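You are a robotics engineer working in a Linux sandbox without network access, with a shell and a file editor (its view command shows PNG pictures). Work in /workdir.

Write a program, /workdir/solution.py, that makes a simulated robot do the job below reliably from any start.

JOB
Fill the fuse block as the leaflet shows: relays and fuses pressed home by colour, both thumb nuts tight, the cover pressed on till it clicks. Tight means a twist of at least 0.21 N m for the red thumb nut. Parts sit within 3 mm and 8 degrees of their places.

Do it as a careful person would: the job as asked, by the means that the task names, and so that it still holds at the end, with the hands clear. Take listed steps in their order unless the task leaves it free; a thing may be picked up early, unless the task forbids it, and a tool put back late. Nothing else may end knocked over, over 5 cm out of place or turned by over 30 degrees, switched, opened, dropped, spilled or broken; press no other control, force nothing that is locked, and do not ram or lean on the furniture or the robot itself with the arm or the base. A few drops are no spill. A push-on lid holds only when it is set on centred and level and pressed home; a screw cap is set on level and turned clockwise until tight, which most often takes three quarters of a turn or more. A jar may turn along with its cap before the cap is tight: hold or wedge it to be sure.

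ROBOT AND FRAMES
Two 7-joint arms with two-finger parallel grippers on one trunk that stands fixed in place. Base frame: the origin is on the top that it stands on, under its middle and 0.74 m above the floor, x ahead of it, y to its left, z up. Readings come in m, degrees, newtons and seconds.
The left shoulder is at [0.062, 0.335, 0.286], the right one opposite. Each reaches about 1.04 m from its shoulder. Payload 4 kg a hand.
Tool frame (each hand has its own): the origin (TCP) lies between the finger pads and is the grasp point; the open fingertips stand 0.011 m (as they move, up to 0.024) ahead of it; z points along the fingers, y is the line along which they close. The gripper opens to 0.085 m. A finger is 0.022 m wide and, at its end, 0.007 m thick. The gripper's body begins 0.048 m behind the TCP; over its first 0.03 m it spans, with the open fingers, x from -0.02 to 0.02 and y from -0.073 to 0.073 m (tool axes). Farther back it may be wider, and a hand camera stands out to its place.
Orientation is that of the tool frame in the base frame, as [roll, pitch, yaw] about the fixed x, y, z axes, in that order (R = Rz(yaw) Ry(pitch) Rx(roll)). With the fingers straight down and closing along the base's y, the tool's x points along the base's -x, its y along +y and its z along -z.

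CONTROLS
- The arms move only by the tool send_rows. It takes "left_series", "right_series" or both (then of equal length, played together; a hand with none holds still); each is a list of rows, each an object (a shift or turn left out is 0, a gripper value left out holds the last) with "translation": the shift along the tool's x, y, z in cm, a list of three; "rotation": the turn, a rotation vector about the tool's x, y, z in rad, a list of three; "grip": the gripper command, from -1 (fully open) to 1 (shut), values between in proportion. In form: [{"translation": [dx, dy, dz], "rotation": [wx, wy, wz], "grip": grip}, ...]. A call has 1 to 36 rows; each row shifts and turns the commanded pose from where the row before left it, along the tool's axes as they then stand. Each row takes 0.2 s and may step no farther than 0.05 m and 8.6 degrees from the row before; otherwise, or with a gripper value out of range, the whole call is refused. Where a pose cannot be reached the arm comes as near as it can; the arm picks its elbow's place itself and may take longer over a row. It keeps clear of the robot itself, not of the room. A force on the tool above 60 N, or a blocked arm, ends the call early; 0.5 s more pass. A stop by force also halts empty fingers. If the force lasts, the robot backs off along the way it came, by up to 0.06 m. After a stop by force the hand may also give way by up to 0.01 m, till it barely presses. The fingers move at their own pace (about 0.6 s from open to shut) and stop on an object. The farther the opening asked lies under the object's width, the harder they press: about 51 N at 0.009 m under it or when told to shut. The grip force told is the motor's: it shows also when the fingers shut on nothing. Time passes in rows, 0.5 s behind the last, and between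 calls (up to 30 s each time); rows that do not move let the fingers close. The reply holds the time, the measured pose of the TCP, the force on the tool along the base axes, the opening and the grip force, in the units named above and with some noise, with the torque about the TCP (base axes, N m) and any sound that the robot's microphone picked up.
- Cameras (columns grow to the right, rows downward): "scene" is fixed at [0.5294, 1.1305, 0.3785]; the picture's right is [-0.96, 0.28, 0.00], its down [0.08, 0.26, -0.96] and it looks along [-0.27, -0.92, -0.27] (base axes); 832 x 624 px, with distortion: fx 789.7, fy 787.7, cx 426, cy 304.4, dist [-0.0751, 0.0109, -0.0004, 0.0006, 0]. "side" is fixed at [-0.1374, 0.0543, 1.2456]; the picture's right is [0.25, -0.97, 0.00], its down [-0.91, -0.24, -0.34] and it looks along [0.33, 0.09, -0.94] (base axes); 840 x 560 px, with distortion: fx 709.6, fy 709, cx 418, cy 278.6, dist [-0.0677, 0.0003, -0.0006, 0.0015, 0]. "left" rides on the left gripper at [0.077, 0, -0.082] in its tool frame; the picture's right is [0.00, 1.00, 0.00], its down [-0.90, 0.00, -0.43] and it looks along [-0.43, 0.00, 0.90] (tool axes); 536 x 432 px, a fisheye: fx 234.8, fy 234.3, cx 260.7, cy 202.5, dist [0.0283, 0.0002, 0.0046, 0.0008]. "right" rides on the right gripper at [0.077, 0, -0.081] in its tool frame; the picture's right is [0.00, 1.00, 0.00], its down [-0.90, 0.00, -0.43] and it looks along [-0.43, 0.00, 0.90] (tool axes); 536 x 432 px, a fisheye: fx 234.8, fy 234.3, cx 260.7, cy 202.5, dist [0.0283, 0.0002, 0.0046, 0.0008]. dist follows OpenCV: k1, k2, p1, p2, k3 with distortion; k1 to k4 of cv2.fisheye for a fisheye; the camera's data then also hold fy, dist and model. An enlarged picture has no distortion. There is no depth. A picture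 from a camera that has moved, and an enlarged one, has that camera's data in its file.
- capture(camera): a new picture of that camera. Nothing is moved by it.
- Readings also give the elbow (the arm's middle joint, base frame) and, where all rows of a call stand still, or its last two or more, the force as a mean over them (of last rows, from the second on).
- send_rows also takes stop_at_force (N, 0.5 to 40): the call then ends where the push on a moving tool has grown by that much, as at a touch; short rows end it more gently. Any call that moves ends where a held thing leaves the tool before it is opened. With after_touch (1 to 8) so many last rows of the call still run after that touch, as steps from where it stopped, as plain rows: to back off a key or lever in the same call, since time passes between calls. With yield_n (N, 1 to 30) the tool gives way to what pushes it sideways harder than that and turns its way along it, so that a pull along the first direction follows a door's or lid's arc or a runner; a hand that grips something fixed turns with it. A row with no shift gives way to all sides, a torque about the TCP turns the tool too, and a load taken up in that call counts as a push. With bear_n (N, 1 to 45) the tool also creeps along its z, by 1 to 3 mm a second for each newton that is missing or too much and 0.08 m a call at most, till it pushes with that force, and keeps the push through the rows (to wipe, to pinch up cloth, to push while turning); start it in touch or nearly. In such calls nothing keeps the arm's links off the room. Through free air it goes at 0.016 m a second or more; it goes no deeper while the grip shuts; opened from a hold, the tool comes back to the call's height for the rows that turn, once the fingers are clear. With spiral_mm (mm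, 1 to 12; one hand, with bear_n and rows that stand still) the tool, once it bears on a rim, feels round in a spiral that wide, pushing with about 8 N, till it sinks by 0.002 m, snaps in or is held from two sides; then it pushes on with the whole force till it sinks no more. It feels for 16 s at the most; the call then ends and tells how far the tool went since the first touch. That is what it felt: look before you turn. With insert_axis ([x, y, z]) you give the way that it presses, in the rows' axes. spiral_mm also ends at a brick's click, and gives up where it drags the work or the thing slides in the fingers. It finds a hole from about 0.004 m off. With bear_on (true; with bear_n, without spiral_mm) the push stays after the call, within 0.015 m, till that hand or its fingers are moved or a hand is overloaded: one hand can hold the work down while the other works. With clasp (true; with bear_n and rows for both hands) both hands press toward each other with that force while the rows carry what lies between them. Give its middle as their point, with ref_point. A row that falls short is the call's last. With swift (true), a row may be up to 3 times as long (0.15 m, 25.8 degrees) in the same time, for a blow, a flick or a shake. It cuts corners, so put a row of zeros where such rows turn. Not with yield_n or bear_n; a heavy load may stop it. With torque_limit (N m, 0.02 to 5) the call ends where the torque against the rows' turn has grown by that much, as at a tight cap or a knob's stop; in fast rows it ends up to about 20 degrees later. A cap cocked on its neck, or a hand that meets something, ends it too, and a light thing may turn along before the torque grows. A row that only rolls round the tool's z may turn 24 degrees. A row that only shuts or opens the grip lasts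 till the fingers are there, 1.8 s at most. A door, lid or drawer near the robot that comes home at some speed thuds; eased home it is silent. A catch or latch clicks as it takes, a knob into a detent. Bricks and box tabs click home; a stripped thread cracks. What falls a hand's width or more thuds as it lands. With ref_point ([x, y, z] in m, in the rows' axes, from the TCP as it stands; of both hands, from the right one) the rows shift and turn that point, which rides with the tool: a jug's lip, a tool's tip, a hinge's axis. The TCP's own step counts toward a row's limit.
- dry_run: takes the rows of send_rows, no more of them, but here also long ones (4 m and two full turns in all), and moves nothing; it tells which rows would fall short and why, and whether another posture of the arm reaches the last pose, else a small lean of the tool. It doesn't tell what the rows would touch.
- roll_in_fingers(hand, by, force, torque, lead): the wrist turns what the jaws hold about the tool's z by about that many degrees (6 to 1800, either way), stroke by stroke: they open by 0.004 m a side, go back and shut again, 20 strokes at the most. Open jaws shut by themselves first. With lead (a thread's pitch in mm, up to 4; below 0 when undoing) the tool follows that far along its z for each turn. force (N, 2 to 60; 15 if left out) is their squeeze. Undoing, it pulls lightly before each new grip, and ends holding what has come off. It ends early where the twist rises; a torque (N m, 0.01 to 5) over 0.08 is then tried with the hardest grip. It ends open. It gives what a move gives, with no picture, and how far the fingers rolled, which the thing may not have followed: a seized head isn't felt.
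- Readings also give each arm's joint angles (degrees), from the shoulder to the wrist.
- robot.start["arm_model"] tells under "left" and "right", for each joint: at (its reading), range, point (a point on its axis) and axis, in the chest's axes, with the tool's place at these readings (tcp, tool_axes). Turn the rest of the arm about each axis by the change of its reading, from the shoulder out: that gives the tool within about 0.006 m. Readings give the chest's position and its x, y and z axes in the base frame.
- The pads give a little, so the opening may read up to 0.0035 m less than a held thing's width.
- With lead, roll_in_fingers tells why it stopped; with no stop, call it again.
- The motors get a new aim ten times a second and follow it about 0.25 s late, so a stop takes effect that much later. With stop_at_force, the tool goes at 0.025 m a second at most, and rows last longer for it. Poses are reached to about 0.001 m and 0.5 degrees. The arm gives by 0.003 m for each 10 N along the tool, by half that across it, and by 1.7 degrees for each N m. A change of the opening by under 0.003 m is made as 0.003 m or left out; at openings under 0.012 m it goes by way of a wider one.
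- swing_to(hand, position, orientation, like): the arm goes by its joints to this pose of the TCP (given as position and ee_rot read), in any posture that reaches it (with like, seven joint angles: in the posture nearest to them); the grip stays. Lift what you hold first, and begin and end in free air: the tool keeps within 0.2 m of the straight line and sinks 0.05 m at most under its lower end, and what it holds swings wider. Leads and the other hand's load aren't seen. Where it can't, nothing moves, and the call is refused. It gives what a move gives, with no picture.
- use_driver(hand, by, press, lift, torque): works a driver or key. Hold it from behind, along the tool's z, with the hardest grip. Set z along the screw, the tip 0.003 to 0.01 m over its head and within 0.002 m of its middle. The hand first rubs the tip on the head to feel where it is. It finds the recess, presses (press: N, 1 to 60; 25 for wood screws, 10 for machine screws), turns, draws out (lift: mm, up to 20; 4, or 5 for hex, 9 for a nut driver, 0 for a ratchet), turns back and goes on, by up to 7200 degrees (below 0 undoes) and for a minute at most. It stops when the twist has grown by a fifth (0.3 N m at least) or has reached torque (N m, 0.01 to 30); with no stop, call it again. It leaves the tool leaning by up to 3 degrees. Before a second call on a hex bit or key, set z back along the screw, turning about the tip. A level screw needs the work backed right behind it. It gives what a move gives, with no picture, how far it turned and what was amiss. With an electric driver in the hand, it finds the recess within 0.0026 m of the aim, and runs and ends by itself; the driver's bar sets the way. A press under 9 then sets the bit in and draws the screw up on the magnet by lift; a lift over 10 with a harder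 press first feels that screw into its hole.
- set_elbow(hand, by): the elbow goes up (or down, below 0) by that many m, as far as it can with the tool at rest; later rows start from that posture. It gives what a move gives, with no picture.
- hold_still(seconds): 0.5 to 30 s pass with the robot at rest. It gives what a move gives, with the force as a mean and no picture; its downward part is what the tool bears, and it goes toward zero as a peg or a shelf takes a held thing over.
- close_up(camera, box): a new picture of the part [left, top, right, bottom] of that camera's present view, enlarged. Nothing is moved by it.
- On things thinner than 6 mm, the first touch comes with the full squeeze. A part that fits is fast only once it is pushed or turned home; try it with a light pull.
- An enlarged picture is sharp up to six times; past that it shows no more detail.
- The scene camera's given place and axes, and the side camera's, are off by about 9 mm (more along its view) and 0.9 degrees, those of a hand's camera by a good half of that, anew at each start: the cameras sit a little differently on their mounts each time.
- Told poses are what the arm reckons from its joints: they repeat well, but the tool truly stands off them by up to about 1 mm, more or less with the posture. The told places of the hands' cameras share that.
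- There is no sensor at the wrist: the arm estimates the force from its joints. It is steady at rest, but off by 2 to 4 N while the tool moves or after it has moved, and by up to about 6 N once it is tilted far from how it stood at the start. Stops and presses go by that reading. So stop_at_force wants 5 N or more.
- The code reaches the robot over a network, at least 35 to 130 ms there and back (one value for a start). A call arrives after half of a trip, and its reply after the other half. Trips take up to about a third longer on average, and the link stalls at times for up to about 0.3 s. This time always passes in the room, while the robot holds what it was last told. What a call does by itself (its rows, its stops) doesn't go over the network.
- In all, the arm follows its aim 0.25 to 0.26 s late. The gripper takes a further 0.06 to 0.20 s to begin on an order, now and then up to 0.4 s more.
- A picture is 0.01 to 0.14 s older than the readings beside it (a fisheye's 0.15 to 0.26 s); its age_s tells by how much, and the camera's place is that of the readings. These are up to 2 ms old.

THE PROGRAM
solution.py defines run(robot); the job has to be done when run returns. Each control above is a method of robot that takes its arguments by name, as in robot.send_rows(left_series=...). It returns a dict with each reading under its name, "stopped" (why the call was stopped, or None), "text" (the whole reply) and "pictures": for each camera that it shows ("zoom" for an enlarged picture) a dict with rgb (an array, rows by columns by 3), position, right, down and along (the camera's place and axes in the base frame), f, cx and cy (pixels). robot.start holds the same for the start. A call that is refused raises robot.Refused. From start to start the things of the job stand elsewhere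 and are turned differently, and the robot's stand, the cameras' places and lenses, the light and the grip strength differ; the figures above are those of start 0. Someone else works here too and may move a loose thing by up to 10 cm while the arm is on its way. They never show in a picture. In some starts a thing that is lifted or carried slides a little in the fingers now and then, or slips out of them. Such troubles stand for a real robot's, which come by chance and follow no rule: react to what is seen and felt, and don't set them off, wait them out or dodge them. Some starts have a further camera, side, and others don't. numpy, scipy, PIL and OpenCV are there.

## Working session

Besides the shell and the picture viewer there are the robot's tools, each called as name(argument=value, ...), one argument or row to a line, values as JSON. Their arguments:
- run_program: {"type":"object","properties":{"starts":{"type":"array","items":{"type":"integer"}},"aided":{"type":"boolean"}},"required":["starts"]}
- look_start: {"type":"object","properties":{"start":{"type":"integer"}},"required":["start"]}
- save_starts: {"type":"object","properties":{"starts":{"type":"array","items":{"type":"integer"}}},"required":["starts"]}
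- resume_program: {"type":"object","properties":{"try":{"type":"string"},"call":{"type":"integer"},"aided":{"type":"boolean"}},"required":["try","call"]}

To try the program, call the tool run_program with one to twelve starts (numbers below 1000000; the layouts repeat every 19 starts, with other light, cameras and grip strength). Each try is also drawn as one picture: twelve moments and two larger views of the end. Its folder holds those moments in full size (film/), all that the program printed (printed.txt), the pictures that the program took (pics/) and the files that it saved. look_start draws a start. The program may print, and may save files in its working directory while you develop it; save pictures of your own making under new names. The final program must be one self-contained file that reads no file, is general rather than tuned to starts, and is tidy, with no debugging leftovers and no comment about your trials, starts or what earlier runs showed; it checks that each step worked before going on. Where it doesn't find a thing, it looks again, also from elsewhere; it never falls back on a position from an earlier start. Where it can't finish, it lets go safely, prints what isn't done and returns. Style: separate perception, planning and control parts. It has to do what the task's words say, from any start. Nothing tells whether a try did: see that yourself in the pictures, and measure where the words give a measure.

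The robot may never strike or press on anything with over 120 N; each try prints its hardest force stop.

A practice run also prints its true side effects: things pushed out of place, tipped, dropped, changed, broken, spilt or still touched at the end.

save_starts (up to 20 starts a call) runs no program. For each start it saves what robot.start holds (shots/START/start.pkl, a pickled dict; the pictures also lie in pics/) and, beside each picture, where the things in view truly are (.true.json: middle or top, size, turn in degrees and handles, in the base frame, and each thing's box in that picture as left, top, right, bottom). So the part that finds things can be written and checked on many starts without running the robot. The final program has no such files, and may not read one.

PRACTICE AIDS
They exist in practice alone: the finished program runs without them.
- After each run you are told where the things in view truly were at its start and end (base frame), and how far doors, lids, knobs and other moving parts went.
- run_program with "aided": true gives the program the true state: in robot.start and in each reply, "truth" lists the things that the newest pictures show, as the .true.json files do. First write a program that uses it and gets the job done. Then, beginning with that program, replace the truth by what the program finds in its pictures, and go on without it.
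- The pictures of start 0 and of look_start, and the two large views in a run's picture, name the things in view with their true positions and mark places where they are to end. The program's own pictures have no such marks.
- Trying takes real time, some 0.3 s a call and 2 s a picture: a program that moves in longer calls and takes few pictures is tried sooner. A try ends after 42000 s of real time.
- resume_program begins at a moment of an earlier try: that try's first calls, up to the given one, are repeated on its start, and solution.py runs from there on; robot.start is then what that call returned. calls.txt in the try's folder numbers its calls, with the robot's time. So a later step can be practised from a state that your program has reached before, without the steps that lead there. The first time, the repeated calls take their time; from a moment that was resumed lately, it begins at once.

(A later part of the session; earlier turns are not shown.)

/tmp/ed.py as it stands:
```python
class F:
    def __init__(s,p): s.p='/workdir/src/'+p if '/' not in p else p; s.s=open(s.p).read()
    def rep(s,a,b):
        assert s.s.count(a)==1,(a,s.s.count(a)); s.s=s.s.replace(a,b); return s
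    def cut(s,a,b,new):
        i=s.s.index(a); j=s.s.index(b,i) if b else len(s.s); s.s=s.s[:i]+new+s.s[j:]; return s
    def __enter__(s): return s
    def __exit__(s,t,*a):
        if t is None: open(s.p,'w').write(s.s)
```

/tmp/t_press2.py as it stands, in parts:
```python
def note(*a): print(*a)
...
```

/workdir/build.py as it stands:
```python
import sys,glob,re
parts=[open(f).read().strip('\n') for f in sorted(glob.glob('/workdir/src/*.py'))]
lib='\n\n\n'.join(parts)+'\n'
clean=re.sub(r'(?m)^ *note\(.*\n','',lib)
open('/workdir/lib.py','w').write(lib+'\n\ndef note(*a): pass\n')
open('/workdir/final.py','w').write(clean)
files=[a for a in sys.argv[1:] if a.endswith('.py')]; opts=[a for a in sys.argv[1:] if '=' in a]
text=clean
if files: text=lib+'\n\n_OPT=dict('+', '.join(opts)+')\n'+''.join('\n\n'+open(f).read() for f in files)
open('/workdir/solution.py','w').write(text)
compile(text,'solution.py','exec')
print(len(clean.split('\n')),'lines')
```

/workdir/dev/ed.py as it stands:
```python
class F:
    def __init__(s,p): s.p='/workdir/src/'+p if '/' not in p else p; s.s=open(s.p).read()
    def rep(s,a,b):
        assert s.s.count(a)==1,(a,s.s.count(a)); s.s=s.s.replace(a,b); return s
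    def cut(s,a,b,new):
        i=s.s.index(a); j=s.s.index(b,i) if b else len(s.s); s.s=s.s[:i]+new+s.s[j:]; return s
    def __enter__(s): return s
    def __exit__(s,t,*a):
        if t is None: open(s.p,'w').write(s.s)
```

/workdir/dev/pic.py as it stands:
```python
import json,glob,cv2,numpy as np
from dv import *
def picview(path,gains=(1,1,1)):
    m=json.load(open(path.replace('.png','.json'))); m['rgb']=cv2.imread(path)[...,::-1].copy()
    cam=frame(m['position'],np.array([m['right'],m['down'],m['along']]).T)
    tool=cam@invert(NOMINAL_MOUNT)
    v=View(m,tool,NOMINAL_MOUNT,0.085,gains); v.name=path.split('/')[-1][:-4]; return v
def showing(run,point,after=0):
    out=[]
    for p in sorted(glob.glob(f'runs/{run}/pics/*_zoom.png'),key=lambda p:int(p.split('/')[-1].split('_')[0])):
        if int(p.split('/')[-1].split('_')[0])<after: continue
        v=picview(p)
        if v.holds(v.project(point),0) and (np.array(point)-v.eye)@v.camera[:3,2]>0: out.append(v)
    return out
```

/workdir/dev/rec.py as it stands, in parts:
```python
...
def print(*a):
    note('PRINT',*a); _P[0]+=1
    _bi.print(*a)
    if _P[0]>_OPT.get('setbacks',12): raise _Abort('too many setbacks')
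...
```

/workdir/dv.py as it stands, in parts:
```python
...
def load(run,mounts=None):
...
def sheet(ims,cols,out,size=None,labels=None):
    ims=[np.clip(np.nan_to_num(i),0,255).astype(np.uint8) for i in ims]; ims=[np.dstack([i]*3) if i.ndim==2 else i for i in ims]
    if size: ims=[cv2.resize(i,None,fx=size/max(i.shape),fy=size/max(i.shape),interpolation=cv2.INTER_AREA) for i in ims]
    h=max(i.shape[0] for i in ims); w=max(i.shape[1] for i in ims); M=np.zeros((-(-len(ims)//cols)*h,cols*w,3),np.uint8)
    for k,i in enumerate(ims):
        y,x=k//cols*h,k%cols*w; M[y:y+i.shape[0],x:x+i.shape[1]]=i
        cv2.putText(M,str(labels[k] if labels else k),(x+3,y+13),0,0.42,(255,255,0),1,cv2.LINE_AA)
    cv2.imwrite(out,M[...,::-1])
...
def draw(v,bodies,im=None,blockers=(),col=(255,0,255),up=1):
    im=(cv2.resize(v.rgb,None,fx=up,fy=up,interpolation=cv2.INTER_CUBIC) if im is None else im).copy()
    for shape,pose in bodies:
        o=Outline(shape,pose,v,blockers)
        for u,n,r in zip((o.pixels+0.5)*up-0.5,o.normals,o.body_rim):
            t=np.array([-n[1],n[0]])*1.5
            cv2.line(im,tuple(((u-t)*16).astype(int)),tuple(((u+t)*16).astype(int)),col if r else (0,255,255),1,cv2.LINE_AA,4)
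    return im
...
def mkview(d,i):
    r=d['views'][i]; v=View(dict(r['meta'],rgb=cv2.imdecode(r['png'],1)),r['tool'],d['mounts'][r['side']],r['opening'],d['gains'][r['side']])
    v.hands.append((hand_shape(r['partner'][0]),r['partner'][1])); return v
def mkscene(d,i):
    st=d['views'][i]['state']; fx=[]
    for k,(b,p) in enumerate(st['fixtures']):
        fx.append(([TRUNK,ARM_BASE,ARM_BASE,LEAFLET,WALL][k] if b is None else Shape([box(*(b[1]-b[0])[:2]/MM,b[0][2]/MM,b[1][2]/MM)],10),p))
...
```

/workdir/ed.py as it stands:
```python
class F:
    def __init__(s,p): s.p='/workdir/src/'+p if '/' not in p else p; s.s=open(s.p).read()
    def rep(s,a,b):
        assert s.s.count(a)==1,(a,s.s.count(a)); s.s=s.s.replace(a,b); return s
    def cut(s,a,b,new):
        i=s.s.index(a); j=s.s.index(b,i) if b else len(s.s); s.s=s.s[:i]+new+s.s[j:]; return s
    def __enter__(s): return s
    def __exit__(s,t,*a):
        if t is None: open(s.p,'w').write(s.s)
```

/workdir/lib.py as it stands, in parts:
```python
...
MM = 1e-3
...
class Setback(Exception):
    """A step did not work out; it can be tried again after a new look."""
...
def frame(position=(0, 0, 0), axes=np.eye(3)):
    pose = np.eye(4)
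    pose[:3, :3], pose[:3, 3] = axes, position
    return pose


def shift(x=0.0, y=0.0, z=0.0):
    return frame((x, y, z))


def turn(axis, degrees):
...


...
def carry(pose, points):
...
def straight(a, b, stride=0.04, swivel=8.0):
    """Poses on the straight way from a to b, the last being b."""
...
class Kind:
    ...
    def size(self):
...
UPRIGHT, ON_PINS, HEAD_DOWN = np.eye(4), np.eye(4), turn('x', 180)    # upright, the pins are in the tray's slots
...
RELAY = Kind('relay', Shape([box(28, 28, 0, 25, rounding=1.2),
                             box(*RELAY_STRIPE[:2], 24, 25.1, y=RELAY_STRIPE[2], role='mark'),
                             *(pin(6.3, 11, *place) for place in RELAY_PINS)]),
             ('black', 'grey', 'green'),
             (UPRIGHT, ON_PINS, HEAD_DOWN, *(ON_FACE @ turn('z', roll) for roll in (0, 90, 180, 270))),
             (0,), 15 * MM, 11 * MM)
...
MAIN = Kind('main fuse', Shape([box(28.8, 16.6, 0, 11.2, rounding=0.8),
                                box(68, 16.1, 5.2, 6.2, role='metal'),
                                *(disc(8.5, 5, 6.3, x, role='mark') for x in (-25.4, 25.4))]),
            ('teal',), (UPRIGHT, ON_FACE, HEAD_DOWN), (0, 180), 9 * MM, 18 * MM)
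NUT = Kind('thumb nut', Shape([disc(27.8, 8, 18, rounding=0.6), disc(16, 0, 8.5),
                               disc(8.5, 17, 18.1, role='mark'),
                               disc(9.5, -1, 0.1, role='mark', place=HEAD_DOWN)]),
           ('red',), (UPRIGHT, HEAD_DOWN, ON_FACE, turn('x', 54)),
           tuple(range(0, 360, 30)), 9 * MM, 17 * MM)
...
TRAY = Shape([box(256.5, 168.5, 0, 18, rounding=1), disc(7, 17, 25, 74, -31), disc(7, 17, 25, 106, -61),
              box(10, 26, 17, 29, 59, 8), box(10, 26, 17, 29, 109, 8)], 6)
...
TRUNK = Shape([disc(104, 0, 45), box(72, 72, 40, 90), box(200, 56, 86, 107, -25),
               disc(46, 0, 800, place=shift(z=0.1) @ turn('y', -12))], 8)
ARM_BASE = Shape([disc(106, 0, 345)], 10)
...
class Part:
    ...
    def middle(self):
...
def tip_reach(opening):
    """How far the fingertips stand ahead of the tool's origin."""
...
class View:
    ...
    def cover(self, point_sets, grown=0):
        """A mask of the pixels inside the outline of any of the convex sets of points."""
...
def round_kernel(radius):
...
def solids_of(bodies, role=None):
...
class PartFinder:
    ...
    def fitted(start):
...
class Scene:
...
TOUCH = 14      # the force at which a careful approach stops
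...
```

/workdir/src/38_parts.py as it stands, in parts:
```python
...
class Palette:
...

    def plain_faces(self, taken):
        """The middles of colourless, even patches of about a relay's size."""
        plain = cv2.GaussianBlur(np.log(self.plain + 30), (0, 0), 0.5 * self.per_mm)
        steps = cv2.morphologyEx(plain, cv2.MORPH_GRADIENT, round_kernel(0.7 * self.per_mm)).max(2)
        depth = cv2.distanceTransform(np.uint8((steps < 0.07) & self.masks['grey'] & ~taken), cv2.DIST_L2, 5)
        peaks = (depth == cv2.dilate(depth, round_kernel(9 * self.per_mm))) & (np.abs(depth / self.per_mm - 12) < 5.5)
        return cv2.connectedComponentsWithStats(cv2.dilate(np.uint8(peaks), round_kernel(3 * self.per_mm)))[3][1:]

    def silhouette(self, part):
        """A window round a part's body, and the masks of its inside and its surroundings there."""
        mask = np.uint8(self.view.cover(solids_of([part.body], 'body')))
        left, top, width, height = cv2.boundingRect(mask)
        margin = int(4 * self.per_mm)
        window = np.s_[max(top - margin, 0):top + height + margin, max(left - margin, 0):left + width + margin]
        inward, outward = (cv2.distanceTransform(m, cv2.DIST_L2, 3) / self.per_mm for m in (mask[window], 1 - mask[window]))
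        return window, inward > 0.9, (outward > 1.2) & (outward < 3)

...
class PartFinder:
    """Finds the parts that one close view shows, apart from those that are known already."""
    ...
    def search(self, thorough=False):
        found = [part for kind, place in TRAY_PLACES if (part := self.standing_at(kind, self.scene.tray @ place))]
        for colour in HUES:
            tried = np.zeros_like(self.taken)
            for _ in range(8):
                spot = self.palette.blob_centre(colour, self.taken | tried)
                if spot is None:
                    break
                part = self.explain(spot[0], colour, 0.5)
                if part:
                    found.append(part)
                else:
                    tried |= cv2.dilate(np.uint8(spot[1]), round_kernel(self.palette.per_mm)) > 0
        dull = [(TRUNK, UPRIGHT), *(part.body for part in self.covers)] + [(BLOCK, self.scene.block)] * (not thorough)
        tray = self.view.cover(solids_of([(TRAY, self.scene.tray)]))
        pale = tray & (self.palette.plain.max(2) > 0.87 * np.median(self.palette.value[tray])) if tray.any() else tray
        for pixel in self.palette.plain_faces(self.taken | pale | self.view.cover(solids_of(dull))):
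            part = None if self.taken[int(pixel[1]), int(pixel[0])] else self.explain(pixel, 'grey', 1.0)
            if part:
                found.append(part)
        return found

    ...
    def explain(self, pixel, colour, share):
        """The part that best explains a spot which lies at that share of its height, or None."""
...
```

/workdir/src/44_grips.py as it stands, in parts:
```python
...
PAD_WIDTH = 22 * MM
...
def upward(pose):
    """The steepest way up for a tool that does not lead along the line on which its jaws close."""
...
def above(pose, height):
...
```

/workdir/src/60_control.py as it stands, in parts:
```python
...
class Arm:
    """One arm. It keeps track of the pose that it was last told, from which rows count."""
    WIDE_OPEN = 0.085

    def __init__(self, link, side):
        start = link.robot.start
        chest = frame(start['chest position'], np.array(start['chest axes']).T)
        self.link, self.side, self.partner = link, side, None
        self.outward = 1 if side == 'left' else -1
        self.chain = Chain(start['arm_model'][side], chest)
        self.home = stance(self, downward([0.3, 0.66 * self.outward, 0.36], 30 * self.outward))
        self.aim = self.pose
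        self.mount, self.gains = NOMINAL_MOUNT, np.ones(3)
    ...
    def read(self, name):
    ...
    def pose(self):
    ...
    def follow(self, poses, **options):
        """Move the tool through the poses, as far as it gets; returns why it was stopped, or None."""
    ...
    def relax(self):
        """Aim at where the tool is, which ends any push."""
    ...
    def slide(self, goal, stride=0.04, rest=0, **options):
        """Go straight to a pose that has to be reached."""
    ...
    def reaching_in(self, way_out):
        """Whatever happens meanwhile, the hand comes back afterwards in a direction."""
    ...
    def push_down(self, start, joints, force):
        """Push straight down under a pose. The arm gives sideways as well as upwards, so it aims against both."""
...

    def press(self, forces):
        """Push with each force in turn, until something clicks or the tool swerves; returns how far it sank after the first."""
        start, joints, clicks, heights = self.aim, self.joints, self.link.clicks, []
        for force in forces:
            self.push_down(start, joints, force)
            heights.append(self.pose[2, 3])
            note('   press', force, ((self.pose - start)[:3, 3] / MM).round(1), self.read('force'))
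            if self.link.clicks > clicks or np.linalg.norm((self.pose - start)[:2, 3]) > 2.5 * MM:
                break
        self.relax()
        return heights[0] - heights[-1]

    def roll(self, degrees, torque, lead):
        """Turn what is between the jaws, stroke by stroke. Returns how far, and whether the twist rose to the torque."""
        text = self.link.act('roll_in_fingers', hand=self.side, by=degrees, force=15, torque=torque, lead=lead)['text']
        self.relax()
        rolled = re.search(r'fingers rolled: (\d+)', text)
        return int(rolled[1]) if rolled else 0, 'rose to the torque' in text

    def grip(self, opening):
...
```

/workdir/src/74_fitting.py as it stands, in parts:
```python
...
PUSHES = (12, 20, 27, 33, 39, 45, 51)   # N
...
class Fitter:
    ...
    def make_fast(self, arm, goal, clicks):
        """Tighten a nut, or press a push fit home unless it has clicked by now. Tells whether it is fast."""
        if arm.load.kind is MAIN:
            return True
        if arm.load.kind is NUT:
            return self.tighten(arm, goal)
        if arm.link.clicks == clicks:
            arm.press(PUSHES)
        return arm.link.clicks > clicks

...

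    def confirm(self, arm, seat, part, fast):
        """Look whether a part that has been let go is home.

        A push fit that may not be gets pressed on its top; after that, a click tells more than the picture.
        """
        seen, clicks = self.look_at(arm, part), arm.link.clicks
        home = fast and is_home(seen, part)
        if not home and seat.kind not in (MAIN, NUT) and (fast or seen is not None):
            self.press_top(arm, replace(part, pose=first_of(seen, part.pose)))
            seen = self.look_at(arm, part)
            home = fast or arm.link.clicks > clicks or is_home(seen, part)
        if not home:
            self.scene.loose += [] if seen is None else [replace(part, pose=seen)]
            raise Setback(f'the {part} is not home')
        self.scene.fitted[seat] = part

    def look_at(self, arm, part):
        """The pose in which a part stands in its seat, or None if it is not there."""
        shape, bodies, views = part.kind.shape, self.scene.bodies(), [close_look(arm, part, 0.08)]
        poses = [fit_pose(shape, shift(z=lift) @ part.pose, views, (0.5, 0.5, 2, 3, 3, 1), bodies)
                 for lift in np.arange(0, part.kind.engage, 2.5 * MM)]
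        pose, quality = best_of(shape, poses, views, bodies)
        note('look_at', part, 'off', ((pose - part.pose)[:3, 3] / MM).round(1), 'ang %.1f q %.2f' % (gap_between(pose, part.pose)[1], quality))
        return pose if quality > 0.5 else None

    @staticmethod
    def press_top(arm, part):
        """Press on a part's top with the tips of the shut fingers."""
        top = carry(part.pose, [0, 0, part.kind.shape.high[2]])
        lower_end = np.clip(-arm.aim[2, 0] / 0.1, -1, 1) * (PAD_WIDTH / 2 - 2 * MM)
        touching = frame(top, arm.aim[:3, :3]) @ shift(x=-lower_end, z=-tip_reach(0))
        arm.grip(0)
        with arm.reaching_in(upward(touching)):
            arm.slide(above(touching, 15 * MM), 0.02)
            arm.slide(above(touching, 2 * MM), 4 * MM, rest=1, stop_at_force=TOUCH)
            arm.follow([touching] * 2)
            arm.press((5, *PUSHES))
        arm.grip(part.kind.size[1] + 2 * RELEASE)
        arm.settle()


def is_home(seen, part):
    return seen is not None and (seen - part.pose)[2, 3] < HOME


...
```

```bash
cd /workdir && ./py - <<'E'
from ed import F
with F('60_control.py') as f:
    f.cut('    def press(self, forces):','    def roll(','''    def press(self, forces):
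        """Push with each force in turn, up to the one after a click; returns how far the tool sank after the first."""
        start, joints, clicks, heights = self.aim, self.joints, self.link.clicks, []
        for force in forces:
            clicked = self.link.clicks > clicks
            self.push_down(start, joints, force)
            heights.append(self.pose[2, 3])
            note('   press', force, ((self.pose - start)[:3, 3] / MM).round(1), self.read('force'))
            swerved = np.linalg.norm((self.pose - start)[:2, 3]) > 4.5 * MM
            if clicked or swerved or self.read('force')[2] > self.HARDEST_PUSH:
                break
        self.relax()
        return heights[0] - heights[-1]

''')
    f.rep('''    WIDE_OPEN = 0.085
''','''    WIDE_OPEN = 0.085
    HARDEST_PUSH = 50   # N
''')
with F('74_fitting.py') as f:
    f.rep('''press a push fit home unless it has clicked by now. Tells''','''press a push fit until it has clicked and lies flush. Tells''')
    f.rep('''        if arm.link.clicks == clicks:
            arm.press(PUSHES)
''','''        arm.press(PUSHES if arm.link.clicks == clicks else PUSHES[:3])
''')
    f.cut('    def confirm(','    def look_at(','''    def confirm(self, arm, seat, part, fast):
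        """Look whether a part that has been let go is home. Of a push fit, a click tells more than the picture."""
        seen = self.look_at(arm, part)
        if seat.kind in (MAIN, NUT):
            home = fast and is_home(seen, part)
        elif fast:
            home = True
            if not is_home(seen, part):
                self.press_top(arm, part, 0)
        else:
            home = seen is not None and any(self.press_top(arm, replace(part, pose=seen), along) for along in (0, 0.33, -0.33))
        if not home:
            self.scene.loose += [] if seen is None else [replace(part, pose=seen)]
            raise Setback(f'the {part} is not home')
        self.scene.fitted[seat] = part

''')
    f.cut('    def press_top(','def is_home(','''    def press_top(arm, part, along):
        """Press with the shut fingertips on a part's top, some share of its length off the middle. Tells whether it clicked."""
        top, clicks = carry(part.pose, [along * part.kind.size[0], 0, part.kind.shape.high[2]]), arm.link.clicks
        lower_end = np.clip(-arm.aim[2, 0] / 0.1, -1, 1) * (PAD_WIDTH / 2 - 2 * MM)
        touching = frame(top, arm.aim[:3, :3]) @ shift(x=-lower_end, z=-tip_reach(0))
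        arm.grip(0)
        with arm.reaching_in(upward(touching)):
            arm.slide(above(touching, 15 * MM), 0.02)
            arm.follow(straight(arm.aim, touching, 4 * MM) + [touching], stop_at_force=TOUCH)
            arm.press((5, *PUSHES))
        return arm.link.clicks > clicks


''')
E
cat src/44_grips.py
```

```text
# ======================================================================================
# Planning: grips, and how a part gets from where it lies to its seat
# ======================================================================================

HOVER = 70 * MM
PAD_WIDTH = 22 * MM
RELEASE = 6 * MM                # how much wider than a fitted part the jaws open to leave it
LEAST_DEPTH = 5 * MM            # of a grip from above; the pads squeeze a part out of a shallower one
LEAST_BITE = 5                  # square mm on which each pad has to bear
SURE_PAD = np.float32([(9.5, -36), (9.5, -1.5), (-9.5, -1.5), (-9.5, -36)])    # a pad less its rim, in mm


@dataclass(eq=False)
class Grip:
    """How the jaws take a part: the tool's pose in the part's frame."""
    pose: np.ndarray
    width: float
    cost: float = 0.0
    play: float = 8 * MM

    @property
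    def opening(self):
        return self.width + self.play


def grip_round(shape, tips, cost=0.0):
    """The grip with the fingertips at a pose in a shape's frame, centred on what is between the pads.

    None if the pads would hardly get hold of the body.
    """
    back = invert(tips)
    x, y, z = carry(back, shape.skeleton).T
    held = y[(np.abs(x) < PAD_WIDTH / 2) & (z < -0.3 * MM)]
    if len(held) < 6 or np.ptp(held) > 0.07:
        return None
    corners = [carry(back, np.vstack(solid.rings)) / MM for solid in shape.solids if solid.role == 'body']
    bite = min(sum(bearing_area(points * [1, side, 1], (side * held).max() / MM) for points in corners) for side in (1, -1))
    if bite < LEAST_BITE:
        return None
    return Grip(tips @ shift(y=(held.min() + held.max()) / 2, z=-tip_reach(np.ptp(held))), np.ptp(held), cost + 40 / bite)


def bearing_area(corners, pad):
    """The area in which a pad at some y bears on a solid; all in mm, from the middle between the fingertips."""
    face = corners[np.abs(corners[:, 1] - pad) < 1.2]
    if len(face) < 3 or corners[:, 1].max() > pad + 1.2:
        return 0.0
    return cv2.intersectConvexConvex(cv2.convexHull(np.float32(face[:, ::2])), SURE_PAD)[0]


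@functools.cache
def fitting_grips(kind):
    """The grips from above with which a part can be put into its seat."""
    yaws = {NUT: range(0, 360, 30), RELAY: range(0, 360, 90)}.get(kind, (0, 180))
    most = {NUT: 0, BLADE: 50, COVER: 40}.get(kind, 30)
    shares = [share for share in (1, 0.8, 0.55) if share * kind.hold_depth > LEAST_DEPTH]
    grips = []
    for yaw, lean, share in itertools.product(yaws, range(-most, most + 1, 10), shares):
        depth, slope = share * kind.hold_depth, np.radians(abs(lean))
        corner = np.sign(lean) * min(PAD_WIDTH / 2, depth / 2 / max(np.tan(slope), 0.01))
        tips = (downward([0, 0, kind.shape.high[2] - depth], yaw) @ shift(x=-corner)
                @ turn('y', lean) @ shift(x=np.sign(lean) * PAD_WIDTH / 2))
        grips.append(grip_round(kind.shape, tips, abs(lean) / 3 + 16 * (1 - share) ** 2))
    return [grip for grip in grips if grip]


def lifting_grips(part):
    """The grips with which a part can be lifted from the way it lies."""
    shape, grips = part.kind.shape, []
    corners = carry(part.pose, shape.body_corners) - part.middle
    if part.kind is not NUT:
        closings = [axis for axis in part.pose[:3, :3].T if abs(axis[2]) < 0.6]
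    elif abs(part.pose[2, 2]) > 0.95:
        closings = [turn('z', heading)[:3, 0] for heading in range(0, 180, 30)]
    else:
        closings = [unit(np.cross(UP, part.pose[:3, 2]))]
    height = np.ptp(corners[:, 2])
    levels = (0.4 * MM, 1.2 * MM) if height < 10 * MM else (0.15 * height, 0.6 * height)
    for closing, level, side, lean in itertools.product(closings, levels, (1, -1), (0, 15, -15, 30, -30, 45, -45)):
        across = side * unit(closing * [1, 1, abs(closing[2]) > 0.09])
        down = unit(across[2] * across - UP)
        lowest_line = frame(part.middle, np.c_[np.cross(across, down), across, down]) @ shift(z=(corners @ down).max() - level)
        for offset in np.sign(lean) * np.array([4, 0, -4, -8, -12]) if lean else (0, 6, -6, 12.1, -12.1):
            tips = lowest_line @ shift(x=offset * MM) @ turn('y', lean) @ shift(x=np.sign(lean) * PAD_WIDTH / 2)
            grips.append(grip_round(shape, invert(part.pose) @ tips, abs(lean) / 6))
    return [replace(grip, cost=grip.cost + extra, play=play * MM) for grip in grips if grip for play, extra in ((8, 0), (4, 5))]


def dragging_grips(part):
    """The poses in which the shut fingers are just over a part, to press on it and drag it along."""
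    top, grips = [*part.middle[:2], carry(part.pose, part.kind.shape.corners)[:, 2].max()], []
    for yaw, (lean, offset) in itertools.product(range(0, 360, 30), ((0, 0), (0, 7), (0, -7), (20, 0), (-20, 0), (40, 0), (-40, 0))):
        pose = fingertips_over(top, downward((0, 0, 0), yaw, lean)) @ shift(x=offset * MM)
        grips.append(Grip(invert(part.pose) @ pose, 0.0, abs(lean) / 6 + abs(offset) / 4, 0.0))
    return grips


def fingertips_over(point, attitude):
    """The tool's pose, turned in some way, with the lowest bit of the shut hand just over a point."""
    corners = carry(attitude, hand_shape(0).corners)
    return frame(point + 0.5 * MM * UP - corners[corners[:, 2] < corners[:, 2].min() + 0.1 * MM].mean(0)) @ attitude


def grips_for(purpose, part):
    return fitting_grips(part.kind) if purpose == 'fit' else dragging_grips(part) if purpose == 'drag' else lifting_grips(part)


def leaves_room(giving, taking):
    """Whether the other hand can take a part with its grip while one hand holds it; the fingertips may just touch."""
    return taking.pose[:3, 2] @ giving.pose[:3, 2] < 0.4 and all(
        room([(hand_shape(first), giving.pose)], [(hand_shape(second), backed(taking.pose, 1.7 * MM))], MM) > 0.7 * MM
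        for first, second in ((giving.width, taking.width), (giving.width, taking.opening), (giving.opening, taking.width)))


def upward(pose):
    """The steepest way up for a tool that does not lead along the line on which its jaws close."""
    return unit(UP - pose[2, 1] * pose[:3, 1])


def above(pose, height):
    return frame(height * upward(pose)) @ pose


def backed(pose, distance):
    return pose @ shift(z=-distance)


def swept(shape, pose, way):
    """A shape at some places along a straight shift."""
    return [(shape, frame(way * share) @ pose) for share in np.linspace(0, 1, int(np.linalg.norm(way) / (8 * MM)))[1:]]


def cheapest(options, rest_of_cost, limit=np.inf):
    """An option of nearly the least total cost, and that cost; the rest is only worked out where it matters.

    options: pairs of a first cost and an option.
    """
    best = None
    for cost, option in sorted(options, key=lambda pair: pair[0]):
        if cost >= limit - 1.5 * (best is not None):
            break
        total = cost + rest_of_cost(option)
        if total < limit:
            best, limit = option, total
    return best, limit if best is not None else np.inf


@dataclass
class Pick:
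    """An arm goes for a part, to 'fit' it, 'pass' it to the other hand, or 'move' or 'drag' it to a better place."""
    arm: 'Arm'
    part: Part
    grip: Grip
    purpose: str

    @property
    def pose(self):
        return self.part.pose @ self.grip.pose

    @property
    def way_out(self):
        """The direction in which the hand comes back; a part in a slot has to come straight up."""
        return upward(self.pose) if self.part.pose[2, 2] > 0.8 else -self.pose[:3, 2]

    def drawn_back(self, distance):
        return frame(distance * self.way_out) @ self.pose


class Planner:
    """Chooses arms and grips. Costs are in the units of a posture's strain."""
    DETOURS = {'fit': 0.0, 'pass': 9.0, 'move': 30.0, 'drag': 34.0}

    def __init__(self, arms, scene):
        self.arms, self.scene = arms, scene
        self.tried = []     # tool poses that have had their turn
        self.chance = np.random.default_rng(0)

    def posture_cost(self, arm, pose, start):
        """The cost of the postures for a short straight way to a pose."""
        first = stance(arm, start)
        last = first and stance(arm, pose)
        if not last or np.abs(first.joints - last.joints).max() > 40:
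            return np.inf
        gaps = [gap_between(pose, other) for other in self.tried if np.abs(other - pose)[:3, 3].max() < 8 * MM]
        apart = arms_apart(arm, first.joints, arm.partner, arm.partner.home.joints)
        return (max(first.strain, last.strain) + first.travel / 90 + 400 * max(0.0, 0.135 - apart)
                + 5 * sum(angle < 8 for _, angle in gaps)
                + 10 * sum(np.abs(first.joints - joints).max() < 20 for joints in arm.barred))

    @staticmethod
    def crowding(grip, drawn_back, bodies, held=()):
        """The cost of the tight places on the open hand's way to a grip."""
        way = [(hand_shape(grip.opening), drawn_back(gap * MM)) for gap in (0, 3, 15, 32, 50, 70)]
        shut = [(hand_shape(grip.width), drawn_back(0))]
        if min(lowest(shut + way), room(shut + way[:1], bodies, MM)) < 0 or room(way[:1], held, MM) < 0.3 * MM:
            return np.inf
        least = room(way[1:], bodies, 3 * MM)
        from_robot = room(way[-1:], [body for body in bodies if body[0] in (ARM_BASE, TRUNK)], 12 * MM)
        return 2 * (3 - least / MM) + 12 - from_robot / MM if least > 0.4 * MM else np.inf

    def seating(self, arm, seat, grip):
        """The pose in the block's frame in which an arm with that grip seats a part, and its cost."""
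        def tool(pose):
            return self.scene.block @ pose @ grip.pose

        def first_cost(pose):
            cost = self.posture_cost(arm, tool(pose), above(tool(pose), HOVER))
            return cost + abs(stance(arm, tool(pose)).joints[6]) / 40 if seat.kind is NUT and cost < np.inf else cost

        poses = [seat.pose @ turn('z', twin) for twin in seat.kind.twins]
        stray = next(filter(self.scene.on_block, self.scene.loose_for(seat)), None)
        bodies = self.scene.bodies(without=stray, loose=seat.kind is not COVER)
        return cheapest([(first_cost(pose), pose) for pose in poses], lambda pose: self.crowding(
            Grip(grip.pose, grip.width, play=RELEASE), functools.partial(above, tool(pose)), bodies))

    def fitting_ways(self, seat):
        """For each arm, the grips with which it can fill a seat, and how much more than the best each costs."""
        grips = fitting_grips(seat.kind)
        if seat.kind is NUT:
            costs = {arm: self.seating(arm, seat, grips[0])[1] for arm in self.arms}
            ways = {arm: [(grip.cost + costs[arm], grip) for grip in grips] for arm in self.arms}
        else:
            ways = {arm: [(grip.cost + self.seating(arm, seat, grip)[1], grip) for grip in grips] for arm in self.arms}
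        least = min(cost for arm in ways for cost, _ in ways[arm])
        return {arm: sorted(((cost - least, grip) for cost, grip in ways[arm] if cost < np.inf), key=lambda way: way[0])
                for arm in ways}

    def pick_for(self, seat):
        """The best way to go for one of the loose parts that belong in a seat, or None."""
        parts, ways = self.scene.loose_for(seat), self.fitting_ways(seat)
        if not any(ways.values()):
            raise Setback('neither hand can get at the seat')
        best, limit = self.useful_pick(parts, ways)
        for (purpose, plan), part in itertools.product((('move', self.lifting_pick), ('drag', self.dragging_pick)), parts):
            if limit > self.DETOURS[purpose]:
                pick, cost = plan(part, grips_for(purpose, part), limit - self.DETOURS[purpose])
                best, limit = pick or best, min(cost + self.DETOURS[purpose], limit)
        self.tried += [best.pose] if best else []
        return best

    def adjusted(self, pick, pose):
        """A pick fitted anew to its part, as near as can be to a tool pose; None if it is no longer free."""
        picks = [replace(pick, grip=grip) for grip in grips_for(pick.purpose, pick.part) if grip.play == pick.grip.play]
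        nearest = min(picks, key=lambda other: np.dot(gap_between(other.pose, pose), (1 / MM, 1)), default=None)
        return nearest if nearest and self.pick_cost(nearest) < np.inf else None

    def pick_cost(self, pick):
        cost = self.posture_cost(pick.arm, pick.pose, pick.drawn_back(HOVER))
        if cost == np.inf:
            return cost
        cost += 40 * max(0.0, 0.7 - pick.part.quality)
        cost += self.crowding(pick.grip, pick.drawn_back, self.scene.bodies(without=pick.part), [pick.part.body])
        if cost < np.inf and self.scene.is_wedged(pick.part):
            return np.inf if pick.purpose == 'drag' else cost + self.steadying(pick)[1] / 2
        return cost

    def lifting_pick(self, part, grips, limit):
        """The best pick that just lifts a part, and its cost, if that is under a limit."""
        return cheapest([(grip.cost, Pick(arm, part, grip, 'move')) for grip in grips for arm in self.arms], self.pick_cost, limit)

    def dragging_pick(self, part, grips, limit):
        """The best pick that drags a part into the open, and its cost, if that is under a limit."""
        ways = self.drag_ways(part)
        least = min((cost for cost, _ in ways), default=np.inf)

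        def rest_of_cost(pick):
            cost = self.pick_cost(pick)
            return cost if cost == np.inf else cost + self.drag_way(pick, ways)[1] - least

        return cheapest([(grip.cost + least, Pick(arm, part, grip, 'drag')) for grip in grips for arm in self.arms], rest_of_cost, limit)

    def drag_ways(self, part):
        """The free level shifts of a part, each after its cost: that of the way, and of lifting it from the end."""
        bodies, bench, shape = self.scene.bodies(without=part), self.scene.bench, part.kind.shape
        raised, grips, found = shift(z=2 * MM) @ part.pose, lifting_grips(part), []
        tightest = min(room([(shape, raised)], bodies), MM) - 0.3 * MM
        ways = [length * turn('z', heading)[:3, 0] for length in (0.03, 0.05, 0.08, 0.11) for heading in range(0, 360, 30)]
        clearances = pick_pixels(bench.clearances(bodies, bench_edge=True), bench.cells(part.middle + ways)[:, ::-1])
        for way, clear in zip(ways, clearances):
            if clear > shape.radius and room(swept(shape, raised, way), bodies) > tightest:
                lifting = self.lifting_pick(replace(part, pose=frame(way) @ part.pose), grips, 20)[1]
                found.append((100 * max(0.05 - clear, 0) + 30 * np.linalg.norm(way) + min(lifting, 25), way))
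        return found

    def drag_way(self, pick, ways):
        """The best of a part's ways along which the dragging hand gets too, and its cost."""
        bodies = self.scene.bodies(without=pick.part)

        def hand_cost(way):
            cost = self.posture_cost(pick.arm, frame(way) @ pick.pose, pick.pose) / 4
            return cost if cost < np.inf and room(swept(hand_shape(0), pick.pose, way), bodies) > MM else np.inf

        return cheapest(ways, hand_cost)

    def steadying(self, pick):
        """The tool pose in which the other hand holds the tray down while a part is pulled out of it, and its cost."""
        arm, shut, options = pick.arm.partner, Grip(UPRIGHT, 0.0, play=0.0), []
        pulling = [(hand_shape(pick.grip.opening), pick.drawn_back(gap)) for gap in (0, 0.025, 0.05)]
        joints = stance(pick.arm, pick.pose).joints
        for distance, heading in itertools.product((0.03, 0.05), range(0, 360, 30)):
            spot = np.r_[pick.part.middle[:2], TRAY_TOP] + distance * turn('z', heading)[:3, 0]
            pushed, pulled = (TRAY.high[:2] + [[1], [-1]] * point[:2] for point in carry(invert(self.scene.tray), [spot, pick.part.middle]))
            leverage = (pushed / pulled).min()      # about the tray's edges
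            attitudes = [tipped(heading + 180, lean) @ downward((0, 0, 0), heading + yaw) for lean in (35, 50) for yaw in range(0, 360, 90)]
            options += [(50 * (1 - leverage), fingertips_over(spot, attitude)) for attitude in attitudes if leverage > 0.45]

        def rest_of_cost(pose):
            cost = self.posture_cost(arm, pose, backed(pose, HOVER))
            if (cost == np.inf or arms_apart(arm, stance(arm, pose).joints, pick.arm, joints) < 0.115
                    or room([(hand_shape(0), backed(pose, gap)) for gap in (0, HOVER)], pulling) < 6 * MM):
                return np.inf
            return cost + self.crowding(shut, functools.partial(backed, pose), self.scene.bodies())

        return cheapest(options, rest_of_cost)

    def useful_pick(self, parts, ways):
        """The best pick after which the part can be fitted, straight away or by the other hand."""
        options = [(cost, Pick(arm, part, grip, 'fit')) for part in parts if part.pose[2, 2] > 0.8
                   for arm in self.arms for cost, grip in ways[arm]]
        best, limit = cheapest(options, self.pick_cost)
        options = [(self.DETOURS['pass'] + grip.cost + ways[arm.partner][0][0], Pick(arm, part, grip, 'pass'))
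                   for part in parts if limit > self.DETOURS['pass'] and part.pose[2, 2] <= 0.8
                   for grip in lifting_grips(part) for arm in self.arms if ways[arm.partner] and grip.cost < 11]
        passing, cost = cheapest(options, lambda pick: self.passing_cost(pick, ways[pick.arm.partner]), limit)
        return (passing, cost) if passing else (best, limit)

    def passing_cost(self, pick, ways):
        upright = [grip for grip in fitting_grips(pick.part.kind) if grip.pose[2, 2] < -0.999]
        shallowest = max(grip.pose[2, 3] for grip in upright)
        if not any(leaves_room(pick.grip, grip) for grip in upright if grip.pose[2, 3] > shallowest - 0.1 * MM):
            return np.inf
        cost = self.pick_cost(pick)
        taking = (dear for dear, grip in ways if cost < np.inf and leaves_room(pick.grip, grip))
        return cost + next(taking, np.inf) - ways[0][0]

    def meeting(self, giver, giving, ways):
        """The pose in which a hand best holds a part out, and the other hand's grip on it."""
        options = []
        for cost, grip in itertools.islice((way for way in ways if leaves_room(giving, way[1])), 4):
            inward = unit(grip.pose[:3, 2] - giving.pose[:3, 2]) * giver.outward
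            total = giving.pose[:3, 2] + grip.pose[:3, 2]
            down = unit(total) if np.linalg.norm(total) > 0.3 else unit(np.cross(inward, giving.pose[:3, 1]))
            axes = np.array([np.cross(inward, -down), inward, -down])
            for x, z, roll in itertools.product((0.34, 0.42), (0.13, 0.19), range(0, 360, 30) if np.linalg.norm(total) < 0.3 else (0, 25, -25)):
                part = shift(x, 0, z) @ turn('y', roll) @ frame(axes=axes)
                options.append((cost + 30 * (z - 0.13) + (abs(roll) == 25), (part, grip)))
        best, _ = cheapest(options, lambda option: self.meeting_cost(giver, giving, *option))
        if best is None:
            raise Setback('the hands find no way to meet')
        return best

    def taking(self, giver, ways, planned):
        """The grip near a planned tool pose with which the other hand takes over what a hand holds out, or None."""
        giving, part = giver.load_grip, giver.load_in_place.pose
        turns = [(cost, gap_between(part @ grip.pose, planned)[1], grip) for cost, grip in ways]
        options = [(cost + angle / 5, grip) for cost, angle, grip in turns if angle < 25]
        return cheapest(options, lambda grip: 0.0 if leaves_room(giving, grip) else np.inf)[0]

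    def meeting_cost(self, giver, giving, part, taking):
        hands = [(giver, giving), (giver.partner, taking)]
        cost = sum(self.posture_cost(arm, part @ grip.pose, backed(part @ grip.pose, HOVER)) for arm, grip in hands)
        bodies = [(hand_shape(grip.opening), backed(part @ grip.pose, gap)) for _, grip in hands for gap in (0, HOVER)]
        return cost if cost < np.inf and min(lowest(bodies), room(bodies, self.scene.bodies())) > 25 * MM else np.inf

    def showing(self, arm):
        """Tool poses at which an arm shows the part in its hand to the other one, and that one looks at it."""
        tips = arm.load_grip.pose @ shift(z=tip_reach(arm.load_width))
        looks = [(0.0, Grip(backed(tips @ turn('x', side) @ turn('z', roll), 0.06), 0.02))
                 for side in (90, -90) for roll in (0, 180)]
        part, look = self.meeting(arm, arm.load_grip, looks)
        return part @ arm.load_grip.pose, part @ look.pose

    def resting_place(self, arm, seat):
        """Where an arm can lay its part on the bare bench, if possible so that it can go on to its seat."""
        load, grip, shape = arm.load, arm.load_grip, arm.load.kind.shape
        options, bodies = [], self.scene.bodies()
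        spots = self.scene.free_spots(min(shape.radius, 0.07))[:40]
        for rest, twin, heading in itertools.product(load.kind.rests, load.kind.twins, range(0, 360, 30)):
            pose = turn('z', heading) @ rest @ turn('z', twin) @ frame(-shape.middle)
            lean = 1 + (pose @ grip.pose)[2, 2]
            if lean < 0.4:
                low = lowest([(shape, pose), (hand_shape(grip.width), pose @ grip.pose)])
                options += [(number / 4 + 10 * np.linalg.norm(spot - arm.pose[:2, 3]) + 10 * lean + self.chance.uniform(0, 4),
                             Part(load.kind, load.colour, shift(*spot, 0.7 * MM - low) @ pose, 1.0))
                            for number, spot in enumerate(spots)]
        places = (Pick(arm, part, grip, 'move') for _, part in sorted(options, key=lambda pair: pair[0]))
        places = (place for place in places if self.pick_cost(place) < 8 and room([place.part.body], bodies) > 10 * MM)
        places, ways = list(itertools.islice(places, 8)), self.fitting_ways(seat)
        if not places:
            raise Setback(f'there is no place to set the {load} down')
        return next((place for place in places if self.useful_pick([place.part], ways)[1] < 24), places[0])
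```

```bash
cd /workdir && ./py - <<'E'
from ed import F
with F('38_parts.py') as f:
    f.cut('    def plain_faces(','    def silhouette(','''    def colourless_spots(self, taken):
        """Even faces and whole patches of about a relay's size: their middles, each with the share of its height."""
        plain = cv2.GaussianBlur(np.log(self.plain + 30), (0, 0), 0.5 * self.per_mm)
        steps = cv2.morphologyEx(plain, cv2.MORPH_GRADIENT, round_kernel(0.7 * self.per_mm)).max(2)
        free = np.uint8(self.masks['grey'] & ~taken)
        patches = cv2.morphologyEx(free, cv2.MORPH_CLOSE, round_kernel(4 * self.per_mm))
        for mask, radius, share in ((free * (steps < 0.07), 12, 1.0), (patches, 17, 0.5)):
            depth = cv2.distanceTransform(mask, cv2.DIST_L2, 5)
            peaks = (depth == cv2.dilate(depth, round_kernel(9 * self.per_mm))) & (np.abs(depth / self.per_mm - radius) < 5.5)
            middles = cv2.connectedComponentsWithStats(cv2.dilate(np.uint8(peaks), round_kernel(3 * self.per_mm)))[3][1:]
            yield from ((middle, share) for middle in middles)

''')
    f.rep('''        for pixel in self.palette.plain_faces(self.taken | pale | self.view.cover(solids_of(dull))):
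            part = None if self.taken[int(pixel[1]), int(pixel[0])] else self.explain(pixel, 'grey', 1.0)
''','''        for pixel, share in self.palette.colourless_spots(self.taken | pale | self.view.cover(solids_of(dull))):
            part = None if self.taken[int(pixel[1]), int(pixel[0])] else self.explain(pixel, 'grey', share)
''')
E
python build.py; cat > /tmp/t1.py <<'E'
from dev.pic import *
import time
tray=shift(0.202,-0.175)@turn('z',-85)@shift(-0.084,-0.008)
sc=Scene([(TRUNK,UPRIGHT),(ARM_BASE,shift(0.062,0.335)),(ARM_BASE,shift(0.062,-0.335))],shift(0.259,0.24)@turn('z',-90),tray)
vs=showing('042_start161',[0.316,-0.231,0.018],480)
ims=[]
for v in vs:
    t=time.time(); ps=PartFinder(v,sc,[],[RELAY]).search()
    print(v.name,[(str(p),(p.middle/MM).round(),round(p.pose[2,2],2),round(p.quality,2)) for p in ps],'%.1f'%(time.time()-t))
    ims.append(draw(v,[p.body for p in ps]))
sheet(ims[:12],4,'/tmp/v.png',size=380,labels=[v.name for v in vs])
E
./py /tmp/t1.py
```

```text
2711 lines
485_zoom [('grey relay', array([290., -46.,  14.]), np.float64(0.01), np.float64(0.77))] 1.6
488_zoom [('black relay', array([ 317., -227.,   12.]), np.float64(-1.0), np.float64(0.83))] 1.0
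497_zoom [('grey relay', array([292., -46.,  14.]), np.float64(-0.01), np.float64(0.8))] 1.0
509_zoom [] 2.2
512_zoom [('black relay', array([ 316., -227.,   12.]), np.float64(-1.0), np.float64(0.8))] 0.7
515_zoom [] 1.5
518_zoom [] 0.7
627_zoom [('black relay', array([ 314., -227.,   12.]), np.float64(-1.0), np.float64(0.81))] 1.4
657_zoom [('black relay', array([ 316., -228.,   12.]), np.float64(-1.0), np.float64(0.86))] 1.1
682_zoom [('black relay', array([ 317., -224.,   12.]), np.float64(-1.0), np.float64(0.73))] 1.3
706_zoom [] 0.4
731_zoom [('black relay', array([ 316., -229.,   12.]), np.float64(-1.0), np.float64(0.84))] 0.9
912_zoom [] 3.0
927_zoom [('black relay', array([ 316., -232.,   12.]), np.float64(-1.0), np.float64(0.82))] 2.9
```

```bash
cd /workdir && cat > /tmp/t2.py <<'E'
from dv import *
import sys,time
runs=sorted(glob.glob('runs/03[78]_start*')+glob.glob('runs/041_start*'))[int(sys.argv[1])::2]
n=0; cand=0
ex=PartFinder.explain
for run in runs:
    try: d=pickle.load(open(run+'/rec.pkl','rb'))
    except Exception: continue
    for i,r in enumerate(d['views'][:-1]):
        if not ('search' in r['tag'] or r['tag'].endswith('approach') and i%3==0): continue
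        v=mkview(d,i); sc=mkscene(d,i+1)
        if sc.tray is None: continue
        pf=PartFinder(v,sc,[*sc.loose,*sc.fitted.values()])
        dull=[(TRUNK,UPRIGHT),*(p.body for p in pf.covers)]
        tray=v.cover(solids_of([(TRAY,sc.tray)])); pale=tray&(pf.palette.plain.max(2)>0.87*np.median(pf.palette.value[tray])) if tray.any() else tray
        n+=1
        for px,share in pf.palette.colourless_spots(pf.taken|pale|v.cover(solids_of(dull))):
            if share==0.5 and not pf.taken[int(px[1]),int(px[0])]:
                cand+=1; p=pf.explain(px,'grey',share)
                if p:
                    T=r['truth']; T=T['things'] if isinstance(T,dict) else (T or [])
                    dist=min([np.linalg.norm(p.middle-t['centre']) for t in T if 'relay' in t['name']],default=9)
                    print(run[5:],i,r['tag'],p,(p.middle/MM).round(),'q%.2f'%p.quality,'truth %.0f mm'%(dist/MM),flush=True)
print(n,'views',cand,'candidates')
E
(./py /tmp/t2.py 0 > /tmp/o0 2>&1 &) ; timeout 570 ./py /tmp/t2.py 1 > /tmp/o1 2>&1; sleep 5; cat /tmp/o0 /tmp/o1 | cut -c1-150
```

```text
038_start127 91 search grey relay [ 381. -273.   32.] q0.60 truth 121 mm
041_start147 174 approach black relay [272. 350.  54.] q0.70 truth 88 mm
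477 views 554 candidates
041_start134 108 approach grey relay [397. 217.  14.] q0.71 truth 60 mm
537 views 657 candidates
```

```bash
cd /workdir
cat dev/sc.py dev/t_drop.py; for r in 134 136 147 144; do echo == $r; grep -n "no room\|no free way\|no such" runs/041_start$r/log.txt | awk '{k=$5 $6 $7 $8 $9} k!=p{print} {p=k}' | cut -c1-130; done
```

```text
"""offline scene from a recorded run"""
from dev.emul import *
def world_at(run,i):
    d=pickle.load(open(sorted(glob.glob(f'runs/{run}*/rec.pkl'))[-1],'rb'))
    class R: Refused=RuntimeError; start=d['start']
    link=Link(R); L=Arm(link,'left'); Rr=Arm(link,'right'); L.partner,Rr.partner=Rr,L
    sc=mkscene(d,i); sc.bench=Overhead.__new__(Overhead); sc.bench.bench=sc.bench.seen=d['bench']
    r=d['views'][i]
    for a in (L,Rr):
        a.mount,a.block=d['mounts'][a.side],d['blocks'][a.side]
        if a.side==r['side']: put(a,r['joints'],r['opening'])
        else: put(a,stance(a,r['partner'][1]).joints,r['partner'][0])
        if a.side in r['state']['loads']: a.load,a.load_width=mkpart(r['state']['loads'][a.side][0]),r['state']['loads'][a.side][1]
    return L,Rr,sc,d
def _test(J):
    rng=np.random.default_rng(int(abs(J.link.robot.start['pictures']['left']['rgb'].astype(int).sum()))%100000)
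    todo={SEATS[i] for i in ([0] if rng.random()<0.5 else [rng.integers(1,3)])+[rng.integers(3,8),rng.integers(8,12),rng.integers(12,18)]+[18]*(rng.random()<_OPT.get('cover',0.5))}
    real=Fitter.hover
    def hover(self,arm,seat):
        pose=real(self,arm,seat)
        if seat in todo:
            todo.discard(seat)
            off=np.r_[rng.uniform(-0.03,0.03,2),0.0]
            arm.follow(straight(arm.aim,frame(off)@arm.aim,0.02)+[frame(off)@arm.aim])
            note('DROP',seat,arm.load_in_place.middle)
            arm.grip(0.06); arm.grip(0); check_hold(arm)
        return pose
    Fitter.hover=hover
    J.do()
== 134
169:#468 t1138 v95 PRINT red maxi fuse (50 A): the fingers find no room at the part
247:#793 t1768 v178 PRINT beige blade fuse (5 A): no such part is to be seen
== 136
116:#587 t1314 v150 PRINT grey relay (SPARK): no such part is to be seen
164:#798 t1676 v204 PRINT green maxi fuse (30 A): the fingers find no room at the part
314:#1161 t2425 v276 PRINT green blade fuse (30 A): the fingers find no room at the part
== 147
228:#633 t1398 v127 PRINT red blade fuse (10 A): the fingers find no room at the part
== 144
19:#101 t195 v26 PRINT red thumb nut (inner stud): the right arm finds no free way
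34:#126 t257 v31 PRINT red thumb nut (outer stud): the right arm finds no free way
52:#156 t333 v37 PRINT red thumb nut (inner stud): the right arm finds no free way
70:#186 t408 v43 PRINT red thumb nut (outer stud): the right arm finds no free way
```

```bash
cd /workdir && ./py - <<'E'
from dv import *
ims=[];lab=[]
for run,ids in (('041_start134',[94,95]),('041_start136',[203,204,275,276]),('041_start147',[126,127]),('041_start144',[24,25,26,27])):
    d=pickle.load(open(f'runs/{run}/rec.pkl','rb'))
    for i in ids:
        v=mkview(d,i); sc=mkscene(d,i+1)
        ims.append(draw(v,[p.body for p in sc.loose])); lab.append(f"{run[-3:]} {i} {d['views'][i]['tag']}")
sheet(ims,4,'/tmp/v.png',size=380,labels=lab)
E
./lg 041_start144 170 'snapshot|   press|held err|lowered|send_rows|roll_in|felt|measure_load' | sed -n 5,22p
```

```text
#70 t134 v21 line_up 125 A right lean 0 block None
#76 t142 v22 look_at teal main fuse off [-0.1 -0.6  2.3] ang 2.3 q 0.90
#76 t142 v22 pick_for == red thumb nut (inner stud): left fit at [ 0.2   -0.187  0.009] q0.87 up 1.00 lean 0 gripcost 0.7 
#88 t168 v24 shut left w 27.6 for 27.8
#91 t177 v24 DROP red thumb nut (inner stud) [0.274 0.199 0.124]
#93 t180 v24 PRINT red thumb nut (inner stud): the red thumb nut has slipped out of the left hand
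#99 t187 v26 pick_for == red thumb nut (inner stud): right pass at [0.323 0.262 0.046] q0.80 up 0.61 lean 30 gripcost 10.5 
#101 t195 v26 PRINT red thumb nut (inner stud): the right arm finds no free way
#104 t200 v27 pick_for == red thumb nut (inner stud): right pass at [0.323 0.262 0.046] q0.80 up 0.61 lean 30 gripcost 10.5 
#106 t207 v27 PRINT red thumb nut (inner stud): the right arm finds no free way
#109 t213 v28 pick_for == red thumb nut (inner stud): right pass at [0.323 0.262 0.046] q0.80 up 0.61 lean 30 gripcost 10.5 
#111 t220 v28 PRINT red thumb nut (inner stud): the right arm finds no free way
#114 t225 v29 pick_for == red thumb nut (inner stud): right pass at [0.323 0.262 0.046] q0.80 up 0.61 lean 30 gripcost 10.5 
#116 t232 v29 PRINT red thumb nut (inner stud): the right arm finds no free way
#119 t237 v30 pick_for == red thumb nut (inner stud): right pass at [0.323 0.262 0.046] q0.80 up 0.61 lean 30 gripcost 10.5 
#121 t244 v30 PRINT red thumb nut (inner stud): the right arm finds no free way
#124 t250 v31 pick_for == red thumb nut (outer stud): right pass at [0.323 0.262 0.046] q0.80 up 0.61 lean 30 gripcost 10.5 
#126 t257 v31 PRINT red thumb nut (outer stud): the right arm finds no free way
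```

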